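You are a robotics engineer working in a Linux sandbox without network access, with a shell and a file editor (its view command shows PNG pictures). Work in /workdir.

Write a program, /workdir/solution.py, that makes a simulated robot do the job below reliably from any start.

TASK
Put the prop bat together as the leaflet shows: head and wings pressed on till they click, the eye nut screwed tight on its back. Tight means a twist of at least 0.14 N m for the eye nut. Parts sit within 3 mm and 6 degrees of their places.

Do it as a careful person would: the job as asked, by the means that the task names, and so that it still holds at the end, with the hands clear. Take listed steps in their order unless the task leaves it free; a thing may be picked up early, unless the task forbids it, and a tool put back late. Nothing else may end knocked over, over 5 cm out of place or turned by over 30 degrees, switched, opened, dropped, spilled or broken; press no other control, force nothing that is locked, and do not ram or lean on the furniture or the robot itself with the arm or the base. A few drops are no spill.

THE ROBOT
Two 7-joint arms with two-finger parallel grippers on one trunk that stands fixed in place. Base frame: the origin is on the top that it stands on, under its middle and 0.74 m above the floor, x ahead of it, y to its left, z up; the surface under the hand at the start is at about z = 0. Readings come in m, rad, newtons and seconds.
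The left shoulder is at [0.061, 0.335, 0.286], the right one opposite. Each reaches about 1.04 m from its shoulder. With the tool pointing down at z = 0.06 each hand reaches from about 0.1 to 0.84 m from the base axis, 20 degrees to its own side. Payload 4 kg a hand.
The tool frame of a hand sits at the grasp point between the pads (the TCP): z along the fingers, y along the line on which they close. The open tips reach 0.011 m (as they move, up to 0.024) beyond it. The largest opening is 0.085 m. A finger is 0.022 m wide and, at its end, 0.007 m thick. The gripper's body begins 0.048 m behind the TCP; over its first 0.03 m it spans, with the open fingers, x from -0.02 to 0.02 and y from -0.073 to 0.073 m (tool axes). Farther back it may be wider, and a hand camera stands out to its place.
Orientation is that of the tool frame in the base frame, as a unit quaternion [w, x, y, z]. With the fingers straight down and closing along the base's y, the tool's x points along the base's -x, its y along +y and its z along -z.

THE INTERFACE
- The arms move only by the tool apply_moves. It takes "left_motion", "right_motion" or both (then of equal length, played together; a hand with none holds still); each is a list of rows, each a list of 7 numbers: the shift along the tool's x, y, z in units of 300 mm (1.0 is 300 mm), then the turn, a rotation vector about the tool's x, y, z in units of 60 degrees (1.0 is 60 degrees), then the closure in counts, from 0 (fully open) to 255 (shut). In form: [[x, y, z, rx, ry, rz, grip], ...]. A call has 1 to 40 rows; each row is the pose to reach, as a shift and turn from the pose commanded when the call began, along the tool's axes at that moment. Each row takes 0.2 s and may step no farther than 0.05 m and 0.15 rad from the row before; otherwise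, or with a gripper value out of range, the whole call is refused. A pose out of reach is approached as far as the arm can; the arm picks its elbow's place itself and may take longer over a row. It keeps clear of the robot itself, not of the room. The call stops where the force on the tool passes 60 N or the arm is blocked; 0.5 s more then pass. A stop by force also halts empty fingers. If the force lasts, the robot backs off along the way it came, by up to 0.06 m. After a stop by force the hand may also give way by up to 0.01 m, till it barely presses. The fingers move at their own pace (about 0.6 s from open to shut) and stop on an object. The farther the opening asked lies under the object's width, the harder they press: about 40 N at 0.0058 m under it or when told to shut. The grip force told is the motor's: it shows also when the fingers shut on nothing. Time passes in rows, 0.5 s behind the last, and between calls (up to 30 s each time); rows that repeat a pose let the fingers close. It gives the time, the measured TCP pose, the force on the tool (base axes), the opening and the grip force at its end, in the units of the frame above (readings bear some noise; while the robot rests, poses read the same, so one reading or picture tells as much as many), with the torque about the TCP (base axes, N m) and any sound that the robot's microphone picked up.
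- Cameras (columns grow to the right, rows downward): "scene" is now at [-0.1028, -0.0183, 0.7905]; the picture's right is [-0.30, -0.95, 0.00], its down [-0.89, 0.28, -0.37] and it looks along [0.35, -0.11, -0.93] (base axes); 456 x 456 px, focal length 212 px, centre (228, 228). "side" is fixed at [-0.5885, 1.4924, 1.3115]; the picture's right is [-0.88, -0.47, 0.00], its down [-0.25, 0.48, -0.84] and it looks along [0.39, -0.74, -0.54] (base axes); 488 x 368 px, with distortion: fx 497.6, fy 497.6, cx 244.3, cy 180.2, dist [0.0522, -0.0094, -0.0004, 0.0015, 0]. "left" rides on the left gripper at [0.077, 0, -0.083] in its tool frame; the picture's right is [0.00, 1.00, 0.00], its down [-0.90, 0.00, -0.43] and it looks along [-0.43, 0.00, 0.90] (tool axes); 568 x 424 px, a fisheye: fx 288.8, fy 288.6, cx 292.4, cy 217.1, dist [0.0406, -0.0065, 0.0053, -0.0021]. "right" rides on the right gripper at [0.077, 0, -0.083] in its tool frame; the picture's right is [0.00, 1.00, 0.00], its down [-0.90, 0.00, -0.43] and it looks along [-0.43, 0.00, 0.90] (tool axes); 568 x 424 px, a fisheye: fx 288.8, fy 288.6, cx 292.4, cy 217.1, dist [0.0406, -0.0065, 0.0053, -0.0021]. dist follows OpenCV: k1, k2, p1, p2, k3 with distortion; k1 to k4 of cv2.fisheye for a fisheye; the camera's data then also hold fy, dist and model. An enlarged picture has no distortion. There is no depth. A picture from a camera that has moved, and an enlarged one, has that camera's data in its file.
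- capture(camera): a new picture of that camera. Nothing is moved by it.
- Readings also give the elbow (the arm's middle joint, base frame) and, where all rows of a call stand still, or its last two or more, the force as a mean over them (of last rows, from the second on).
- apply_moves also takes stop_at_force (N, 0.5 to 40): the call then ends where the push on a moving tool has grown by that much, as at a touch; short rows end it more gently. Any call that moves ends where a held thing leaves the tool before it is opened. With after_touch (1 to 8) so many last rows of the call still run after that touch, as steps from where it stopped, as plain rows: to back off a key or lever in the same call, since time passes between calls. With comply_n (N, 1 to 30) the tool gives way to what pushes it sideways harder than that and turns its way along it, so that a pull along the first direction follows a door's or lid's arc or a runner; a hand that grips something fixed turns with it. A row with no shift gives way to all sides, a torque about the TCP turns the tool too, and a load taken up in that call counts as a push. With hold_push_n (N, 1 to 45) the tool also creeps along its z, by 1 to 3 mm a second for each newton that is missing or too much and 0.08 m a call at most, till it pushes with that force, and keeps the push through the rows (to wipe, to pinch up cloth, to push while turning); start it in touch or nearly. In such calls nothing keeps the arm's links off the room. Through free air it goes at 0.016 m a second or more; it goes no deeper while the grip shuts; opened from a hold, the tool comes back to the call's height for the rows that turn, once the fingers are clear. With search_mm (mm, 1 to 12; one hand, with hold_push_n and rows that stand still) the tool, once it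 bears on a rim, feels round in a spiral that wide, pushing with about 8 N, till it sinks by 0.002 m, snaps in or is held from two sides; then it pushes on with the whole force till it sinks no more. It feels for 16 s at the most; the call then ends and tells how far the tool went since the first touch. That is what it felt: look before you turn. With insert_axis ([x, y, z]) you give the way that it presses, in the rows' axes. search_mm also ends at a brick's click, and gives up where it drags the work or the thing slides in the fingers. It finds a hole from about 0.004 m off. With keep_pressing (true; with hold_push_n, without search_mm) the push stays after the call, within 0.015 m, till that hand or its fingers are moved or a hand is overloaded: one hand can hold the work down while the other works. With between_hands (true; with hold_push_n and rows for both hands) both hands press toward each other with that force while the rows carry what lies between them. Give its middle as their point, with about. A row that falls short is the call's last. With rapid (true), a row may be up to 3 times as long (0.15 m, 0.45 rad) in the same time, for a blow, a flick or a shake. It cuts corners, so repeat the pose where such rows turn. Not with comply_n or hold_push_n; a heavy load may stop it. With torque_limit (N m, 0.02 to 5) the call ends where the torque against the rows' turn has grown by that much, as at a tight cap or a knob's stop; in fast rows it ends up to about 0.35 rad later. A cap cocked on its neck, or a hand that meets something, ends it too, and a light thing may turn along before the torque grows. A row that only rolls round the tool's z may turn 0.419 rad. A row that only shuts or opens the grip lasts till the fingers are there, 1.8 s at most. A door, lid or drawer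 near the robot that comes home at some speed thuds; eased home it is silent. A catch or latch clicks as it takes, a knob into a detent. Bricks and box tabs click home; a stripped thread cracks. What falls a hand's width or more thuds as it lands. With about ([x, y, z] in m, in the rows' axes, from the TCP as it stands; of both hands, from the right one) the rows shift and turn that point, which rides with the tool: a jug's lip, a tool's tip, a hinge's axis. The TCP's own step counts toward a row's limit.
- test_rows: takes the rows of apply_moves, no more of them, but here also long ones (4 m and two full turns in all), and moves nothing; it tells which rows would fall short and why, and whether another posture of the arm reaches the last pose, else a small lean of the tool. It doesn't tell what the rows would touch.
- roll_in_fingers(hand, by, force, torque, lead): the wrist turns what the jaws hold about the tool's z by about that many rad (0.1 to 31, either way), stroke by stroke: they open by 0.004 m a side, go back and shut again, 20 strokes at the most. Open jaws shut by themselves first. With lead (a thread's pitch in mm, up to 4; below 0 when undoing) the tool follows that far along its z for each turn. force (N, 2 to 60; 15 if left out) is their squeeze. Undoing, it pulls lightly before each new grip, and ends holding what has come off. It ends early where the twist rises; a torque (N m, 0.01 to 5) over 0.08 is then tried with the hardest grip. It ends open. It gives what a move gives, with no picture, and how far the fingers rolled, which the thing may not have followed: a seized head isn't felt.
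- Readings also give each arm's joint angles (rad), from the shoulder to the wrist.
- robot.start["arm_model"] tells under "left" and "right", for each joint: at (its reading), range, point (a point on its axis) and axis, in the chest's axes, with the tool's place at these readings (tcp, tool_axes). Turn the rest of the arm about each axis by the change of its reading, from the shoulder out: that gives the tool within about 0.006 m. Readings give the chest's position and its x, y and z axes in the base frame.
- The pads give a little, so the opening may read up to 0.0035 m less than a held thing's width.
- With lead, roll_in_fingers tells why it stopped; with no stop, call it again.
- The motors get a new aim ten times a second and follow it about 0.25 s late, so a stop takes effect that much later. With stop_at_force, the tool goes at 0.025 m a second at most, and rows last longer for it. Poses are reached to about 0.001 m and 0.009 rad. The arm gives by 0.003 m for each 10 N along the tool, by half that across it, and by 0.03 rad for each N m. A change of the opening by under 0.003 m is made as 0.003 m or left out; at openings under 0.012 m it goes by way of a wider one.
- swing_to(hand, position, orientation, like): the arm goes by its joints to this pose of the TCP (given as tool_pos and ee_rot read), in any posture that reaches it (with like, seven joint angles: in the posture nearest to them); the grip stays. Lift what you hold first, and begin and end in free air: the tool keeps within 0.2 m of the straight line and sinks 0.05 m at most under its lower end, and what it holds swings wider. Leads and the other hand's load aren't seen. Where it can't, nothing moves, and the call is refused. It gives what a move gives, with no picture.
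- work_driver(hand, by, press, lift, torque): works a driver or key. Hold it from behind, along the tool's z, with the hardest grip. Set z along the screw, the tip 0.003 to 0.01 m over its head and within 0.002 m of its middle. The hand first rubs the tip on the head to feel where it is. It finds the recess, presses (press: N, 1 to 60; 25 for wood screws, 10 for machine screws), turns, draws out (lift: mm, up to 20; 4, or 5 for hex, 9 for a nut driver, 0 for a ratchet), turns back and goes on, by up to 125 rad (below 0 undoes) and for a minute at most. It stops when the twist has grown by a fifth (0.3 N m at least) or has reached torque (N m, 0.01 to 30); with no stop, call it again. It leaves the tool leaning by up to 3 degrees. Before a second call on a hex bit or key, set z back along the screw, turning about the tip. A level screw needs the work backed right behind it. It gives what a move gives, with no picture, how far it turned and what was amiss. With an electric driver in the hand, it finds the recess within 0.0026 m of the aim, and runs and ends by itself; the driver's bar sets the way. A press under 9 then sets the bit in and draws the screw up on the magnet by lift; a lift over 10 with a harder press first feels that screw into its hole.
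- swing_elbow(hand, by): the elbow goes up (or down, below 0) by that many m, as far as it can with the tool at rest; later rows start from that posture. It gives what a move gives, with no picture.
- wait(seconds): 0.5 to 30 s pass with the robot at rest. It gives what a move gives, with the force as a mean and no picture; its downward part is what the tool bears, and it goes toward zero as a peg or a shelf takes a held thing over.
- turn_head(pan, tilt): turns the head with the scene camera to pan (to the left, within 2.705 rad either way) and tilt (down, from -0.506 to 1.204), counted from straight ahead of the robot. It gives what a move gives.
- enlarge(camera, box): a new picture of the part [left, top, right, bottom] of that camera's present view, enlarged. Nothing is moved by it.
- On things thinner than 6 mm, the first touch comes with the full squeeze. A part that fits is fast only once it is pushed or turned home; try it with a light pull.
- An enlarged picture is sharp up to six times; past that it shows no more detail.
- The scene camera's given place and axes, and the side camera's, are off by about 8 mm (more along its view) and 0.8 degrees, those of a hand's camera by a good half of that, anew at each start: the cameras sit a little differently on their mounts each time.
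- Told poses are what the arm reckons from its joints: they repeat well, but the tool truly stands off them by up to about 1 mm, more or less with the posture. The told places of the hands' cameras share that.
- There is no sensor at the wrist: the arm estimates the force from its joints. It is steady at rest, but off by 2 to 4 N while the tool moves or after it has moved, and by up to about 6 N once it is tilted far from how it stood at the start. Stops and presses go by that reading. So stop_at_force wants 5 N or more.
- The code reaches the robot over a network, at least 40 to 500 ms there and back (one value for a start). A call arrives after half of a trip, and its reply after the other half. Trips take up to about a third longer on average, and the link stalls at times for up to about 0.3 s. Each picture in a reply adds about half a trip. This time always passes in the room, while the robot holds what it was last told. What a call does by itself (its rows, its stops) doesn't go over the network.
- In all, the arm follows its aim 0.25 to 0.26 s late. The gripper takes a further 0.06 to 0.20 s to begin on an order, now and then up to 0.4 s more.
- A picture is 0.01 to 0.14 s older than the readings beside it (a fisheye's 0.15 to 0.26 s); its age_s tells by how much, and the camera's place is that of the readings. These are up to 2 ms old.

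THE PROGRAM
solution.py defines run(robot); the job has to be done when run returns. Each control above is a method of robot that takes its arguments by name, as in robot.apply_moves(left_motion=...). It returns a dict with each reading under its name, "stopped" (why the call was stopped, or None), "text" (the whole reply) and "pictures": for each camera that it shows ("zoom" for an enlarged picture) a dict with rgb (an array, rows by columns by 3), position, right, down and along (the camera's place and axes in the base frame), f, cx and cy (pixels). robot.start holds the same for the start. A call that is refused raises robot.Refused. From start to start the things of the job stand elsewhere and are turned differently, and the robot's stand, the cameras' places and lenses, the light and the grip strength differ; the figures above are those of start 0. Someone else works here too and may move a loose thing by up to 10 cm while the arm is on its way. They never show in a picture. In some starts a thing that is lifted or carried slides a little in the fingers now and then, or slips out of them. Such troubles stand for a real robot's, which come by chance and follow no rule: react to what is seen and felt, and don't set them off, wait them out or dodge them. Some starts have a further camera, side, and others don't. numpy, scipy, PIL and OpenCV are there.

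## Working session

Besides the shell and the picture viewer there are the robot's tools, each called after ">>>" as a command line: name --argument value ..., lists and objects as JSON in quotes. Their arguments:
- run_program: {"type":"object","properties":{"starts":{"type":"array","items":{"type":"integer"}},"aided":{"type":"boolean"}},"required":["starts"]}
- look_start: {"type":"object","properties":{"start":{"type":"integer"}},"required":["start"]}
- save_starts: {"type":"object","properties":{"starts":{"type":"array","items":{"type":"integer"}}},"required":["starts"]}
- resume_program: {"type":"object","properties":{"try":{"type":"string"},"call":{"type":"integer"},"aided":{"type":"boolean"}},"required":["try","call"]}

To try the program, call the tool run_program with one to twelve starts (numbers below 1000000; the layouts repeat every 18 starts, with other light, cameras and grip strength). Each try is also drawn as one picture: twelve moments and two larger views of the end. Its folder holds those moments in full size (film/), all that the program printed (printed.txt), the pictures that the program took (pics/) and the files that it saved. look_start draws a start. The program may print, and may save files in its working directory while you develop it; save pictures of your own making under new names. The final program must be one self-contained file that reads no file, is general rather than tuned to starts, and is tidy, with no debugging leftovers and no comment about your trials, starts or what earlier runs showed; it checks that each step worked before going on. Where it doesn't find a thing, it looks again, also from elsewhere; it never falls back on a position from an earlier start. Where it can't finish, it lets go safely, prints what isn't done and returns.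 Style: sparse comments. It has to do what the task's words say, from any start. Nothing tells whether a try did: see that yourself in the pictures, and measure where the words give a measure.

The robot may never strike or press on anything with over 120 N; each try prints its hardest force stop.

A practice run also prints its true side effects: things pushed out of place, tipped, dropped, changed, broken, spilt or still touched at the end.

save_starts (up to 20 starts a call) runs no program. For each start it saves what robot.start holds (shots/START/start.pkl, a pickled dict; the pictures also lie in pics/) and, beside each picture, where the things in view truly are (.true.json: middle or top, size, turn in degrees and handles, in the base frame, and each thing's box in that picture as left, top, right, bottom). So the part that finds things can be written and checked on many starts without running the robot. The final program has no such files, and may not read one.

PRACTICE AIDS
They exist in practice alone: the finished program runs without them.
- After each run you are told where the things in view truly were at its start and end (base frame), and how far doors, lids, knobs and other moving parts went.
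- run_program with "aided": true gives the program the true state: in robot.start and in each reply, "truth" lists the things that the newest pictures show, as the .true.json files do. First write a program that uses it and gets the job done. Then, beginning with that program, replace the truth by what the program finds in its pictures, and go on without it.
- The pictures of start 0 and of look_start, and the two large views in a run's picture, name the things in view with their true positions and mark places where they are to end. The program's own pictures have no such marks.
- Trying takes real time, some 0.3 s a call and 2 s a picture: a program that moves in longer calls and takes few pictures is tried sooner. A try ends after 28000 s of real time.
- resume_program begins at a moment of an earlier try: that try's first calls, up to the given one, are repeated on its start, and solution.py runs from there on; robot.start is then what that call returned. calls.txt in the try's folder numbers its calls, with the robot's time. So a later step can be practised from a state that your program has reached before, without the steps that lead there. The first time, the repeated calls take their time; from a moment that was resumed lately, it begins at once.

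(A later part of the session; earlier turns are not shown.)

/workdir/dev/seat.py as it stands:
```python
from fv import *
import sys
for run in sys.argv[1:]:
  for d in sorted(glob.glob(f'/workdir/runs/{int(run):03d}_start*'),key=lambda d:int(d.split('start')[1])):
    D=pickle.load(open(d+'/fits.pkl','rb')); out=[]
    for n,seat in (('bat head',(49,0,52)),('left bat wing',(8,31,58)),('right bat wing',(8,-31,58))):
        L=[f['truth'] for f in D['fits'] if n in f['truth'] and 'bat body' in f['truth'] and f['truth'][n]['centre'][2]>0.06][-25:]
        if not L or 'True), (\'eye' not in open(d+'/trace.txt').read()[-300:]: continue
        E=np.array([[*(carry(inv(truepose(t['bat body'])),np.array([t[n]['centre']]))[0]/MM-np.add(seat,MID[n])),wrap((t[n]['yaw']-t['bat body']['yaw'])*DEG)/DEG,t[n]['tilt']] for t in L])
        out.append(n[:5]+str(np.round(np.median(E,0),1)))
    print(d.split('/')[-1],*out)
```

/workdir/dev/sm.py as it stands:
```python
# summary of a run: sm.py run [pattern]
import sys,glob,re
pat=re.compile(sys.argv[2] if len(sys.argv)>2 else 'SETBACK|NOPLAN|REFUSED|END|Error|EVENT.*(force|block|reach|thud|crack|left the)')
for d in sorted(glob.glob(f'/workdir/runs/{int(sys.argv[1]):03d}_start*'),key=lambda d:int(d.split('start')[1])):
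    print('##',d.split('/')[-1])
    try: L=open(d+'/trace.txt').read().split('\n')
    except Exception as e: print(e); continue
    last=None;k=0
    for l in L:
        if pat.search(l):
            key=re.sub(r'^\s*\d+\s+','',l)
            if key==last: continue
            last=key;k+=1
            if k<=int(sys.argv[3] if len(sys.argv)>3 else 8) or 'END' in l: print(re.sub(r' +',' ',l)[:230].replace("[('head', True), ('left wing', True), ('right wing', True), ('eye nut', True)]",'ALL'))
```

>>> run_program --starts '[60,64,65,66,67,68]' --aided true

```text
start 60: the program ran to its end; ended at 789 s after 481 calls; force stops 0; side effects: none; picture: runs/046_start60/film.png
truly, at the start (base frame, m): bat body middle [0.203, -0.557, 0.042], turned -119.0 degrees; bat head middle [0.341, -0.53, 0.016], turned 75.0 degrees; left bat wing middle [0.106, -0.717, 0.008], turned 112.0 degrees; right bat wing middle [0.198, -0.333, 0.008], turned -158.0 degrees; eye nut middle [0.373, -0.668, 0.006], turned -26.0 degrees; bat leaflet middle [0.596, -0.521, 0.133], turned -89.0 degrees; fence leaflet middle [0.614, 0.02, 0.133], turned -90.0 degrees; small headstone middle [0.33, -0.185, 0.044], turned -90.0 degrees; fence cross rail middle [0.33, 0.02, 0.006], turned -90.0 degrees; tall picket middle [0.278, 0.197, 0.089], turned -90.0 degrees; finial middle [0.267, -0.155, 0.024], turned 90.0 degrees; tall picket middle [0.278, 0.253, 0.089], turned -90.0 degrees; short picket middle [0.222, 0.197, 0.074], turned -90.0 degrees; finial middle [0.267, -0.213, 0.024], turned 90.0 degrees; finial middle [0.211, -0.155, 0.024], turned 90.0 degrees
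truly, at the end (base frame, m): bat body middle [0.201, -0.557, 0.042], turned -143.0 degrees; bat head middle [0.157, -0.59, 0.078], turned -141.0 degrees; left bat wing middle [0.255, -0.635, 0.066], turned -142.0 degrees; right bat wing middle [0.14, -0.484, 0.066], turned -143.0 degrees; eye nut middle [0.209, -0.55, 0.096], turned 1.0 degrees
The bat is assembled.

start 64: the program ran to its end; ended at 789 s after 540 calls; force stops 0; side effects: none; picture: runs/046_start64/film.png
truly, at the start (base frame, m): bat body middle [0.188, 0.023, 0.042], turned -11.0 degrees; bat head middle [0.302, 0.044, 0.016], turned 169.0 degrees; left bat wing middle [0.165, -0.14, 0.008], turned -145.0 degrees; right bat wing middle [0.395, -0.138, 0.008], turned 95.0 degrees; eye nut middle [0.399, 0.002, 0.006], turned -163.0 degrees; bat leaflet middle [0.598, -0.07, 0.133], turned -89.0 degrees; small headstone middle [0.33, 0.315, 0.044], turned -90.0 degrees; finial middle [0.267, 0.287, 0.024], turned 90.0 degrees; finial middle [0.267, 0.345, 0.024], turned 90.0 degrees; finial middle [0.211, 0.287, 0.024], turned 90.0 degrees
truly, at the end (base frame, m): bat body middle [0.185, 0.021, 0.042], turned -30.0 degrees; bat head middle [0.235, -0.006, 0.078], turned -28.0 degrees; left bat wing middle [0.236, 0.101, 0.066], turned -29.0 degrees; right bat wing middle [0.142, -0.064, 0.066], turned -30.0 degrees; eye nut middle [0.176, 0.026, 0.096], turned -96.0 degrees; tall picket middle [0.278, 0.753, 0.089], turned -90.0 degrees; tall picket middle [0.278, 0.697, 0.089], turned -90.0 degrees; short picket middle [0.222, 0.753, 0.074], turned -90.0 degrees; short picket middle [0.222, 0.697, 0.074], turned -90.0 degrees
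the left wing was not gripped well
the left wing is not where it was
The bat is assembled.

start 65: the program ran to its end; ended at 1097 s after 660 calls; force stops 0; side effects: none; picture: runs/046_start65/film.png
truly, at the start (base frame, m): bat body middle [0.323, 0.11, 0.042], turned 158.0 degrees; bat head middle [0.188, -0.031, 0.016], turned -84.0 degrees; left bat wing middle [0.424, -0.277, 0.008], turned 28.0 degrees; right bat wing middle [0.188, -0.196, 0.008], turned 52.0 degrees; eye nut middle [0.285, -0.032, 0.006], turned -148.0 degrees; bat leaflet middle [0.615, 0.061, 0.133], turned -93.0 degrees; small headstone middle [0.33, 0.315, 0.044], turned -90.0 degrees; finial middle [0.267, 0.287, 0.024], turned 90.0 degrees; finial middle [0.211, 0.287, 0.024], turned 90.0 degrees; finial middle [0.267, 0.345, 0.024], turned 90.0 degrees; finial middle [0.211, 0.345, 0.024], turned 90.0 degrees
truly, at the end (base frame, m): bat body middle [0.328, 0.113, 0.042], turned 134.0 degrees; bat head middle [0.289, 0.154, 0.077], turned 133.0 degrees; left bat wing middle [0.257, 0.051, 0.066], turned 135.0 degrees; right bat wing middle [0.393, 0.182, 0.066], turned 133.0 degrees; eye nut middle [0.335, 0.106, 0.096], turned 53.0 degrees; tall picket middle [0.278, 0.753, 0.089], turned -90.0 degrees; tall picket middle [0.278, 0.697, 0.089], turned -90.0 degrees; short picket middle [0.222, 0.753, 0.074], turned -90.0 degrees; short picket middle [0.222, 0.697, 0.074], turned -90.0 degrees
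the left arm was held up
the head is not where it was
the left arm was held up
The bat is assembled.

start 66: the program ran to its end; ended at 894 s after 567 calls; force stops 0; side effects: none; picture: runs/046_start66/film.png
truly, at the start (base frame, m): bat body middle [0.383, -0.009, 0.042], turned -91.0 degrees; bat head middle [0.276, 0.037, 0.016], turned 110.0 degrees; left bat wing middle [0.123, -0.186, 0.008], turned 40.0 degrees; right bat wing middle [0.22, 0.174, 0.008], turned -61.0 degrees; eye nut middle [0.419, -0.221, 0.006], turned -157.0 degrees; bat leaflet middle [0.563, 0.006, 0.133], turned -89.0 degrees; small headstone middle [0.33, 0.315, 0.044], turned -90.0 degrees; finial middle [0.267, 0.287, 0.024], turned 90.0 degrees; finial middle [0.211, 0.287, 0.024], turned 90.0 degrees; finial middle [0.267, 0.345, 0.024], turned 90.0 degrees; finial middle [0.211, 0.345, 0.024], turned 90.0 degrees
truly, at the end (base frame, m): bat body middle [0.374, -0.019, 0.042], turned 177.0 degrees; bat head middle [0.318, -0.016, 0.077], turned 178.0 degrees; left bat wing middle [0.364, -0.113, 0.066], turned 177.0 degrees; right bat wing middle [0.375, 0.076, 0.066], turned 176.0 degrees; eye nut middle [0.385, -0.019, 0.096], turned 36.0 degrees; tall picket middle [0.278, 0.697, 0.089], turned -90.0 degrees
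the left wing was not gripped well
the left wing is not where it was
The bat is assembled.

start 67: the program ran to its end; ended at 818 s after 564 calls; force stops 0; side effects: none; picture: runs/046_start67/film.png
truly, at the start (base frame, m): bat body middle [0.378, -0.144, 0.042], turned -117.0 degrees; bat head middle [0.341, 0.234, 0.016], turned 19.0 degrees; left bat wing middle [0.195, -0.065, 0.008], turned -4.0 degrees; right bat wing middle [0.343, 0.096, 0.008], turned -167.0 degrees; eye nut middle [0.163, -0.273, 0.006], turned -132.0 degrees; bat leaflet middle [0.607, 0.05, 0.133], turned -91.0 degrees; small headstone middle [0.33, 0.315, 0.044], turned -90.0 degrees; finial middle [0.267, 0.287, 0.024], turned 90.0 degrees; finial middle [0.211, 0.287, 0.024], turned 90.0 degrees; finial middle [0.267, 0.345, 0.024], turned 90.0 degrees; finial middle [0.211, 0.345, 0.024], turned 90.0 degrees
truly, at the end (base frame, m): bat body middle [0.377, -0.141, 0.042], turned -141.0 degrees; bat head middle [0.333, -0.177, 0.077], turned -140.0 degrees; left bat wing middle [0.433, -0.217, 0.066], turned -140.0 degrees; right bat wing middle [0.313, -0.07, 0.066], turned -141.0 degrees; eye nut middle [0.385, -0.134, 0.096], turned 4.0 degrees; tall picket middle [0.278, 0.753, 0.089], turned -90.0 degrees; tall picket middle [0.278, 0.697, 0.089], turned -90.0 degrees; short picket middle [0.222, 0.753, 0.074], turned -90.0 degrees; short picket middle [0.222, 0.697, 0.074], turned -90.0 degrees
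the left wing was not gripped well
the left wing is not where it was
The bat is assembled.

start 68: the program ran to its end; ended at 1077 s after 616 calls; force stops 0; side effects: none; picture: runs/046_start68/film.png
truly, at the start (base frame, m): bat body middle [0.171, 0.148, 0.042], turned 174.0 degrees; bat head middle [0.375, 0.144, 0.016], turned -94.0 degrees; left bat wing middle [0.086, -0.189, 0.008], turned -174.0 degrees; right bat wing middle [0.412, 0.008, 0.008], turned 50.0 degrees; eye nut middle [0.132, -0.013, 0.006], turned -120.0 degrees; bat leaflet middle [0.624, -0.067, 0.133], turned -92.0 degrees; small headstone middle [0.33, 0.265, 0.044], turned -90.0 degrees; fence leaflet middle [0.614, 0.47, 0.133], turned -90.0 degrees; finial middle [0.267, 0.295, 0.024], turned 90.0 degrees; finial middle [0.267, 0.237, 0.024], turned 90.0 degrees; fence cross rail middle [0.33, 0.47, 0.006], turned -90.0 degrees; finial middle [0.211, 0.295, 0.024], turned 90.0 degrees; finial middle [0.211, 0.237, 0.024], turned 90.0 degrees; tall picket middle [0.278, 0.647, 0.089], turned -90.0 degrees
truly, at the end (base frame, m): bat body middle [0.188, 0.144, 0.042], turned -124.0 degrees; bat head middle [0.157, 0.097, 0.078], turned -124.0 degrees; left bat wing middle [0.264, 0.088, 0.066], turned -123.0 degrees; right bat wing middle [0.107, 0.193, 0.066], turned -125.0 degrees; eye nut middle [0.194, 0.153, 0.096], turned -115.0 degrees; tall picket middle [0.278, 0.703, 0.089], turned -90.0 degrees; tall picket middle [0.278, 0.647, 0.089], turned -90.0 degrees; short picket middle [0.222, 0.703, 0.074], turned -90.0 degrees; short picket middle [0.222, 0.647, 0.074], turned -90.0 degrees
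the body is not where it was
the right arm was held up
The bat is assembled.
```

```bash
cd /workdir/dev; python sm.py 46; python seat.py 46
```

```text
## 046_start60
 481 END ALL True cpu 38 pics 66
## 046_start64
 110 SETBACK in take the left wing was not gripped well
 118 SETBACK in take the left wing is not where it was
 540 END ALL True cpu 38 pics 66
## 046_start65
 78 EVENT apply_moves stopped in row 3 (left hand): the held thing left the tool; the commanded pose is now the measured one [] [2.0, 85.3]
 78 SETBACK in follow the left arm was held up
 131 SETBACK in take the head is not where it was
 160 EVENT apply_moves stopped in row 12 (left hand): the held thing left the tool; the commanded pose is now the measured one [] [0.0, 84.8]
 160 SETBACK in follow the left arm was held up
 660 END ALL True cpu 55 pics 68
## 046_start66
 254 SETBACK in take the left wing was not gripped well
 262 SETBACK in take the left wing is not where it was
 567 END ALL True cpu 28 pics 65
## 046_start67
 262 SETBACK in take the left wing was not gripped well
 270 SETBACK in take the left wing is not where it was
 564 END ALL True cpu 31 pics 67
## 046_start68
 63 SETBACK in take the body is not where it was
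 215 NOPLAN next_move ['eye nut', True] 0s
 300 REFUSED swing_to it found no way there; nothing moved
 320 EVENT apply_moves stopped in row 3 (right hand): the held thing left the tool; the commanded pose is now the measured one [] [32.0, 0.0]
 320 SETBACK in follow the right arm was held up
 372 NOPLAN next_move ['eye nut', False] 0s
 616 END ALL True cpu 78 pics 87
046_start60 bat h[-0.9 -0.1  1.3  2.   2. ] left [-1.5  0.3  0.3  1.   0. ] right[-0.5 -0.5  0.3  0.   0. ]
046_start64 bat h[0.9 1.6 1.3 2.  3. ] left [-1.1  0.3  0.3  1.   0. ] right[-0.  -0.6  0.3  0.   0. ]
046_start65 bat h[ 0.7 -0.4  0.3 -1.   0. ] left [-0.6 -0.4  0.3  1.   0. ] right[-0.8 -0.2  0.3 -1.   0. ]
046_start66 bat h[ 0.2 -0.1  0.3  1.   1. ] left [-0.2 -0.1  0.3  0.   0. ] right[-1.3 -0.4  0.3 -1.   0. ]
046_start67 bat h[0.9 0.3 0.3 1.  2. ] left [-1.  -0.2  0.3  1.   0. ] right[-0.2 -1.   0.3  0.   0. ]
046_start68 bat h[0.4 0.6 1.3 0.  1. ] left [-1.4 -0.2  0.3  1.   0. ] right[-0.6 -0.1  0.3 -1.   0. ]
```

```bash
cd /workdir; for s in 60 64 65 66 67 68; do echo "## $s"; grep -E "twist" runs/046_start$s/trace.txt | tail -5 | sed -E 's/ +/ /g; s/pic [0-9]+ q [0-9./ ]+//' | cut -c1-200; done
```

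```text
## 60
 458 twist -> 10 along 0.2 sum 5.55 z 113.0 F [-1.1 0.5 6.7] gap 5.9 g 36 Tz 0.39 bat -120.0 [ 203. -558. 42.] eye 41.0 [ 209. -549. 96.]
 460 twist -> 10 along 0.1 sum 5.58 z 112.9 F [-2.7 2. 7.4] gap 5.9 g 36 Tz 0.47 bat -120.0 [ 203. -558. 42.] eye 31.0 [ 209. -549. 96.]
 462 twist -> 10 along 1.8 sum 5.60 z 112.9 F [-1.1 3.1 8.2] gap 5.9 g 36 Tz 0.71 bat -121.0 [ 204. -558. 42.] eye 22.0 [ 209. -549. 96.]
 464 twist -> 10 along 9.5 sum 5.61 z 112.8 F [1.5 0.1 6.6] gap 6.5 g 36 Tz 0.70 bat -131.0 [ 204. -559. 42.] eye 13.0 [ 211. -551. 96.]
 466 twist -> 10 along 10.6 sum 5.60 z 112.7 F [-2.2 -0.8 8.9] gap 6.5 g 36 Tz 0.61 bat -141.0 [ 202. -557. 42.] eye 2.0 [ 210. -551. 96.]
## 64
 517 twist -> 10 along 0.0 sum 5.58 z 111.8 F [-2.4 2.3 5.8] gap 5.9 g 34 Tz -0.04 bat -13.0 [186. 24. 42.] eye -56.0 [176. 26. 96.]
 519 twist -> 10 along -0.0 sum 5.61 z 111.8 F [-1.3 3.4 6.5] gap 5.9 g 34 Tz -0.14 bat -13.0 [186. 24. 42.] eye -66.0 [176. 26. 96.]
 521 twist -> 10 along 0.2 sum 5.63 z 111.8 F [-1.9 3.5 6.2] gap 5.9 g 34 Tz 0.08 bat -13.0 [186. 24. 42.] eye -76.0 [176. 26. 96.]
 523 twist -> 10 along 5.4 sum 5.65 z 111.8 F [0.2 2.8 6.9] gap 5.9 g 34 Tz 0.28 bat -18.0 [186. 23. 42.] eye -85.0 [177. 26. 96.]
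 525 twist -> 10 along 10.2 sum 5.65 z 111.7 F [-0.5 2.5 6.6] gap 5.9 g 34 Tz 0.22 bat -28.0 [186. 21. 42.] eye -95.0 [177. 26. 96.]
## 65
 637 twist -> 10 along 0.2 sum 5.55 z 112.6 F [-2.2 0.8 5. ] gap 6.0 g 34 Tz 0.16 bat 155.0 [325. 110. 42.] eye 92.0 [334. 106. 96.]
 639 twist -> 10 along -0.0 sum 5.58 z 112.5 F [-3.5 0.4 5.3] gap 6.0 g 35 Tz 0.06 bat 155.0 [325. 110. 42.] eye 83.0 [334. 106. 96.]
 641 twist -> 10 along 0.3 sum 5.60 z 112.5 F [-5.3 1.3 5.5] gap 6.0 g 35 Tz 0.31 bat 155.0 [325. 110. 42.] eye 73.0 [334. 106. 96.]
 643 twist -> 10 along 9.9 sum 5.61 z 112.4 F [-1.7 1.9 3.9] gap 6.4 g 35 Tz 0.37 bat 145.0 [327. 113. 42.] eye 64.0 [335. 107. 96.]
 645 twist -> 10 along 10.4 sum 5.60 z 112.4 F [-2.2 2.6 5.5] gap 6.0 g 35 Tz 0.43 bat 135.0 [328. 114. 42.] eye 53.0 [336. 107. 96.]
## 66
 544 twist -> 10 along -0.0 sum 5.54 z 112.5 F [-3.8 -2.7 8.2] gap 6.0 g 44 Tz -0.08 bat -165.0 [374. -22. 42.] eye 75.0 [384. -19. 96.]
 546 twist -> 10 along 0.1 sum 5.57 z 112.5 F [-2.7 -2.1 5.8] gap 6.0 g 44 Tz 0.03 bat -165.0 [374. -22. 42.] eye 66.0 [384. -19. 96.]
 548 twist -> 10 along 0.1 sum 5.60 z 112.4 F [-3.2 -2.3 5.4] gap 6.0 g 44 Tz 0.23 bat -165.0 [374. -22. 42.] eye 56.0 [384. -19. 96.]
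 550 twist -> 10 along 7.8 sum 5.60 z 112.5 F [-0.6 -2.1 5.6] gap 6.0 g 44 Tz 0.22 bat -172.0 [375. -21. 42.] eye 47.0 [385. -20. 96.]
 552 twist -> 10 along 10.2 sum 5.60 z 112.4 F [-1.2 1.1 6.2] gap 6.0 g 43 Tz 0.29 bat 177.0 [374. -18. 42.] eye 36.0 [384. -19. 96.]
## 67
 541 twist -> 10 along -0.0 sum 5.55 z 113.1 F [-4. 4.4 6.8] gap 6.0 g 37 Tz -0.09 bat -118.0 [ 379. -142. 42.] eye 44.0 [ 384. -133. 96.]
 543 twist -> 10 along 2.4 sum 5.57 z 113.0 F [-0.9 3.5 5.1] gap 6.0 g 38 Tz 0.03 bat -121.0 [ 380. -142. 42.] eye 34.0 [ 386. -133. 96.]
 545 twist -> 10 along 0.3 sum 5.60 z 113.0 F [-0.7 4.1 7. ] gap 6.0 g 38 Tz 0.03 bat -121.0 [ 381. -142. 42.] eye 24.0 [ 386. -133. 96.]
 547 twist -> 10 along 8.9 sum 5.60 z 112.9 F [ 1.3 -1.1 5.1] gap 6.0 g 38 Tz 0.08 bat -130.0 [ 379. -143. 42.] eye 15.0 [ 386. -135. 96.]
 549 twist -> 10 along 10.1 sum 5.60 z 113.0 F [0.2 0.9 3.5] gap 6.0 g 38 Tz 0.07 bat -140.0 [ 377. -141. 42.] eye 4.0 [ 385. -134. 96.]
## 68
 593 twist -> 10 along 0.0 sum 5.55 z 112.1 F [-3.2 -1.2 6.2] gap 6.0 g 38 Tz 0.12 bat -101.0 [191. 142. 42.] eye -75.0 [193. 152. 96.]
 595 twist -> 10 along 0.1 sum 5.58 z 112.1 F [-3. -1.3 5.4] gap 6.0 g 38 Tz 0.02 bat -101.0 [191. 142. 42.] eye -84.0 [193. 152. 96.]
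 597 twist -> 10 along 1.9 sum 5.60 z 112.0 F [-1.9 -0.7 6.1] gap 6.0 g 38 Tz 0.28 bat -103.0 [191. 143. 42.] eye -94.0 [194. 153. 96.]
 599 twist -> 10 along 9.7 sum 5.60 z 111.8 F [-1.1 -0.1 6.5] gap 6.0 g 38 Tz 0.39 bat -112.0 [190. 143. 42.] eye -104.0 [194. 153. 96.]
 601 twist -> 10 along 10.0 sum 5.60 z 111.8 F [ 0.4 -0.4 7.3] gap 6.0 g 38 Tz 0.58 bat -122.0 [189. 145. 42.] eye -114.0 [194. 153. 96.]
```

```bash
cd /workdir; grep -E "twist|nudge" runs/046_start67/trace.txt | tail -28 | sed -E 's/ +/ /g; s/pic [0-9]+ q [0-9./ ]+//' | cut -c1-170; tail -32 runs/046_start67/moves.txt | sed -E 's/ +/ /g' | cut -c1-150; cat dev/tw.py
```

```text
 403 nudge -> [-0. -0. -1.] z 117.8 F [-3.2 1.2 3.2] gap 6.0 g 38
 404 nudge -> [-0. -0. -1.] z 117.8 F [-3.6 1.8 5. ] gap 6.0 g 37
 405 nudge -> [0. 0. 3.] z 117.8 F [-2.5 0.5 -0.1] gap 6.0 g 38
 406 nudge -> [-0. -0. -3.] z 117.8 F [-3.6 1.8 5. ] gap 6.0 g 38
 408 twist -> 90 along -0.3 sum 0.25 z 117.6 F [-2.3 1.4 4.8] gap 6.0 g 38 Tz -0.16 bat -117.0 [ 378. -144. 42.] eye 154.0 [ 383. -134. 101.]
 409 nudge -> [0. 0. 3.] z 117.7 F [-1.4 0.4 0.2] gap 6.0 g 38
 410 nudge -> [0. 0. 1.2] z 117.8 F [ 0.1 -0.5 -2.3] gap 6.0 g 38
 411 nudge -> [0. 0. 1.2] z 117.8 F [-0.4 2.4 -6.5] gap 6.0 g 38
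 412 nudge -> [-0. -0. -2.4] z 117.8 F [ 0. 4.4 -2.3] gap 6.0 g 38
 416 twist -> 102 along 0.8 sum 0.53 z 118.1 F [-3.6 1.2 -0.3] gap 11.2 g 1 Tz -0.15 bat -118.0 [ 379. -142. 42.] eye 65.0 [ 383. -133. 101.]
 425 twist -> 192 along -0.0 sum 1.03 z 117.0 F [ 0.4 -0.1 0.8] gap 11.5 g 2 Tz -0.14 bat -118.0 [ 379. -142. 42.] eye -112.0 [ 383. -133. 100.]
 435 twist -> 192 along -0.1 sum 1.53 z 118.7 F [ 2.7 -1.1 -1. ] gap 12.0 g 1 Tz -0.15 bat -118.0 [ 379. -142. 42.] eye 65.0 [ 383. -133. 100.]
 448 twist -> 192 along 0.1 sum 2.03 z 117.3 F [ 0.4 1.8 -0.2] gap 11.2 g 1 Tz -0.08 bat -118.0 [ 379. -142. 42.] eye -114.0 [ 383. -133. 99.]
 457 twist -> 192 along 0.0 sum 2.53 z 116.7 F [0.6 0.6 0.8] gap 11.5 g 1 Tz -0.02 bat -118.0 [ 379. -142. 42.] eye 66.0 [ 383. -133. 99.]
 467 twist -> 192 along 0.0 sum 3.03 z 115.9 F [1.7 0.8 0.2] gap 12.0 g 0 Tz -0.09 bat -118.0 [ 379. -142. 42.] eye -112.0 [ 383. -133. 98.]
 480 twist -> 192 along 0.0 sum 3.53 z 115.5 F [ 0.3 -1.1 2.1] gap 12.0 g 1 Tz -0.13 bat -118.0 [ 379. -142. 42.] eye 68.0 [ 383. -133. 98.]
 493 twist -> 192 along 0.0 sum 4.03 z 116.4 F [-1. 0.6 -0.1] gap 11.5 g 1 Tz -0.06 bat -118.0 [ 379. -142. 42.] eye -114.0 [ 383. -133. 97.]
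 502 twist -> 192 along 0.2 sum 4.53 z 114.7 F [-0.3 1.2 1.5] gap 12.0 g 1 Tz -0.13 bat -118.0 [ 379. -142. 42.] eye 68.0 [ 383. -133. 97.]
 515 twist -> 192 along -0.2 sum 5.03 z 114.0 F [ 0.3 -1.1 1.1] gap 12.0 g 2 Tz -0.13 bat -118.0 [ 379. -142. 42.] eye -111.0 [ 383. -133. 96.]
 528 twist -> 192 along 0.1 sum 5.53 z 114.4 F [ 1.9 -1.1 0.4] gap 11.2 g 1 Tz -0.13 bat -118.0 [ 379. -142. 42.] eye 66.0 [ 383. -133. 96.]
 537 nudge -> [-0. -0. -3.] z 113.1 F [-2.5 2.8 4.5] gap 6.0 g 38
 539 twist -> 10 along 0.5 sum 5.52 z 113.1 F [-3.9 3.6 6.3] gap 6.0 g 38 Tz -0.11 bat -118.0 [ 379. -142. 42.] eye 53.0 [ 384. -133. 96.]
 541 twist -> 10 along -0.0 sum 5.55 z 113.1 F [-4. 4.4 6.8] gap 6.0 g 37 Tz -0.09 bat -118.0 [ 379. -142. 42.] eye 44.0 [ 384. -133. 96.]
 543 twist -> 10 along 2.4 sum 5.57 z 113.0 F [-0.9 3.5 5.1] gap 6.0 g 38 Tz 0.03 bat -121.0 [ 380. -142. 42.] eye 34.0 [ 386. -133. 96.]
 545 twist -> 10 along 0.3 sum 5.60 z 113.0 F [-0.7 4.1 7. ] gap 6.0 g 38 Tz 0.03 bat -121.0 [ 381. -142. 42.] eye 24.0 [ 386. -133. 96.]
 547 twist -> 10 along 8.9 sum 5.60 z 112.9 F [ 1.3 -1.1 5.1] gap 6.0 g 38 Tz 0.08 bat -130.0 [ 379. -143. 42.] eye 15.0 [ 386. -135. 96.]
 549 twist -> 10 along 10.1 sum 5.60 z 113.0 F [0.2 0.9 3.5] gap 6.0 g 38 Tz 0.07 bat -140.0 [ 377. -141. 42.] eye 4.0 [ 385. -134. 96.]
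 550 nudge -> [0. 0. 3.] z 113.0 F [ 0.2 0.7 -0.5] gap 6.0 g 37
522 apply l 2 p [ 383.3 -134.7 114.4] F [0.4 0.2 0.3] T [-1.1 0.3 -1.1] gap 40.0 q [ 1.4 0.9 0.9 1.4 -0.7 1.2 -1.6]
523 apply l 2 p [ 383.5 -134.2 114.3] F [-1.1 -0.9 0.4] T [ 1.5 -1.9 -1.8] gap 40.0 q [ 1.4 0.9 0.9 1.3 -0.7 1.2 -1.6]
524 apply l 1 p [ 383.3 -134.2 114.3] F [-1.2 -0.9 0.7] T [ 1.5 -1.9 -1.8] gap 10.7 q [ 1.4 0.9 0.9 1.3 -0.7 1.2 -1.6]
525 apply l 1 p [ 383.3 -134.2 114.3] F [-1.2 -0.9 0.6] T [ 1.5 -2. -1.9] gap 10.7 q [ 1.4 0.9 0.9 1.3 -0.7 1.2 -1.6]
526 apply l 19 p [ 383.7 -133.7 113. ] F [-0.1 2.2 0.4] T [-2.9 -1.6 -1.7] gap 11.5 q [ 1.2 0.8 0.4 1.3 -0.3 1.1 0.3]
527 apply l 12 p [ 382.4 -134.9 114.4] F [ 1.9 -1.1 0.4] T [-2.8 0.6 -1.3] gap 11.2 q [ 1. 0.8 0.1 1.3 -0.1 1. 1.4]
529 apply l 1 p [ 382.4 -135. 114.3] F [0.3 1.4 0.7] T [-3.3 0.5 -1.7] gap 40.5 q [ 1. 0.8 0.1 1.3 -0.1 1. 1.4]
530 apply l 1 p [ 382.4 -135. 114.4] F [0.2 1.5 0.5] T [-3.4 0.3 -1.7] gap 40.5 q [ 1. 0.8 0.1 1.3 -0.1 1. 1.4]
531 apply l 19 p [ 383.3 -134. 113.1] F [ 0.4 0.2 -0.3] T [-0.6 0.7 -1.3] gap 40.5 q [ 1.3 0.9 0.7 1.4 -0.6 1.1 -0.8]
532 apply l 7 p [ 383.3 -134. 114.2] F [-0.1 -0.4 0.1] T [ 0.1 -0.3 -1.1] gap 40.5 q [ 1.4 0.9 0.9 1.4 -0.8 1.2 -1.5]
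533 apply l 2 p [ 383.2 -134.1 114.2] F [0.1 0.4 0. ] T [-1. 0. -1.6] gap 40.5 q [ 1.4 0.9 0.9 1.3 -0.7 1.2 -1.6]
534 apply l 2 p [ 383.3 -134.1 114.1] F [0.4 0.2 0.3] T [-0.4 0.6 -2.3] gap 40.5 q [ 1.4 0.9 0.9 1.3 -0.7 1.2 -1.5]
535 apply l 1 p [ 383. -134.1 113.1] F [-0.5 1.7 0.9] T [-1.1 1.4 -2.4] gap 6.0 q [ 1.4 0.9 0.9 1.4 -0.7 1.2 -1.5]
536 apply l 1 p [ 383.1 -134.1 113.1] F [-0.6 2. 0.8] T [-0.9 1.4 -2.3] gap 6.0 q [ 1.4 0.9 0.9 1.4 -0.8 1.2 -1.5]
537 apply l 4 p [ 383.1 -134.1 113.1] F [-2.5 2.8 4.5] T [ 0. 1.6 -2.4] gap 6.0 q [ 1.4 0.9 0.9 1.4 -0.7 1.2 -1.5]
538 apply l 4 p [ 383.1 -134.1 113.1] F [-3.9 3.6 6.3] T [-0.1 1.3 -1.1] gap 6.0 q [ 1.4 0.9 0.9 1.4 -0.7 1.2 -1.4]
540 apply l 4 p [ 383.1 -134. 113.1] F [-4. 4.4 6.8] T [-2.4 1.1 -0.9] gap 6.0 q [ 1.4 0.9 0.8 1.4 -0.7 1.2 -1.2]
542 apply l 4 p [ 385. -133.9 113. ] F [-0.9 3.5 5.1] T [-2.2 0. 0.3] gap 6.0 q [ 1.4 0.9 0.8 1.3 -0.7 1.2 -1.1]
544 apply l 4 p [ 385.1 -133.8 113. ] F [-0.7 4.1 7. ] T [ 0.2 -0.4 0.3] gap 6.0 q [ 1.4 0.9 0.8 1.3 -0.6 1.2 -0.9]
546 apply l 4 p [ 384.5 -136. 112.9] F [ 1.3 -1.1 5.1] T [0.7 1. 0.8] gap 6.0 q [ 1.3 0.9 0.7 1.3 -0.6 1.1 -0.8]
548 apply l 4 p [ 383.6 -135.1 113. ] F [0.2 0.9 3.5] T [-2.5 -0.1 0.7] gap 6.0 q [ 1.3 0.9 0.7 1.3 -0.6 1.1 -0.6]
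550 apply l 4 p [ 383.6 -134.8 113. ] F [ 0.2 0.7 -0.5] T [-2.4 0. -1. ] gap 6.0 q [ 1.3 0.9 0.7 1.3 -0.6 1.1 -0.6]
551 apply l 1 p [ 383.8 -134.7 113.2] F [-0.6 0.1 0.3] T [-0.7 -0.7 -1.8] gap 24.8 q [ 1.3 0.9 0.7 1.3 -0.5 1.1 -0.6]
552 apply l 1 p [ 383.8 -134.6 113.2] F [-0.5 0.1 0.4] T [-0.7 -0.6 -1.8] gap 24.8 q [ 1.3 0.9 0.7 1.3 -0.5 1.1 -0.6]
553 apply l 4 p [ 383.5 -134. 164.1] F [-0.4 -0.6 -0.9] T [ 0.1 -0.4 -0.9] gap 24.8 q [ 1.3 0.8 0.7 1.3 -0.5 1.2 -0.6]
555 apply l 6 p [345.9 -80.5 360. ] F [-0.3 0.5 -0.5] T [-0.9 0.1 -0.5] gap 24.8 q [ 1.4 0.5 0.8 1.1 -0.4 1.6 -0.7]
556 swing l 0 p [317.4 -99.3 360.4] F [-0.7 2. 0.6] T [-3.6 -1.6 -1.6] gap 24.8 q [ 1. 0.5 0. 1.1 -0. 1.6 -1.7]
557 apply l 1 p [317.5 -99. 360.3] F [0.2 1.4 0.2] T [-3.2 0.2 -2.7] gap 84.8 q [ 1. 0.5 0. 1.1 -0. 1.6 -1.7]
558 apply l 1 p [317.5 -99. 360.2] F [0.2 1.4 0.2] T [-3.1 0.3 -2.6] gap 84.8 q [ 1. 0.5 0. 1.1 -0. 1.6 -1.7]
560 apply l 5 p [ 355.1 -160.6 199.8] F [-1.4 1.4 -1. ] T [-2.1 -1.3 -2. ] gap 84.8 q [ 1. 0.7 0. 1.2 -0. 1.3 -1.7]
563 apply l 5 p [317.6 -98.5 360.3] F [1.1 0. 0.7] T [-0.4 2.8 -1.7] gap 84.8 q [ 1. 0.5 0. 1.1 -0. 1.6 -1.7]
564 swing l 0 p [263.8 731.2 399.5] F [1.1 0.4 0.5] T [-1.1 0.7 -0.8] gap 84.8 q [-1.1 0.3 0.1 1.2 -0. 1.7 0. ]
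# twin check on saved examine pictures
from fv import *
import sys,re
parts=make_parts(); W=parts[2:4]
for run in sys.argv[1:]:
  for d in sorted(glob.glob(f'/workdir/runs/{int(run):03d}_start*'),key=lambda d:int(d.split('start')[1])):
    try: D=pickle.load(open(d+'/fits.pkl','rb'))
    except Exception: continue
    for l in open(d+'/trace.txt'):
        m=re.search(r'examine -> (left|right) wing ([\d.]+) .* t(\d+) pic (\d+)',l)
        if not m or float(m[2])<0.55 or (float(m[2])>0.93 and int(m[3])<20): continue
        p=W[m[1]=='right']; fs=[f for f in D['fits'] if f['pic']==int(m[4])]
        pic=getpic(D,fs[0]); a=p.match(pic,p.shape,fs[0]['guess'],0)
        b=p.twin.match(pic,p.twin.shape,p.twin.laid(a.pose@pose(turn=(np.pi,0,0))),0)
        e=re.search(r'err \[(.*?)\].*tilt (\S+)',l)
        print(d.split('/')[-1],m[4],m[1],f'{a.merit:.2f} t{m[3]} twin {b.merit:.2f}',e and (round(norm([float(x) for x in e[1].split()])),e[2]),flush=True)
```

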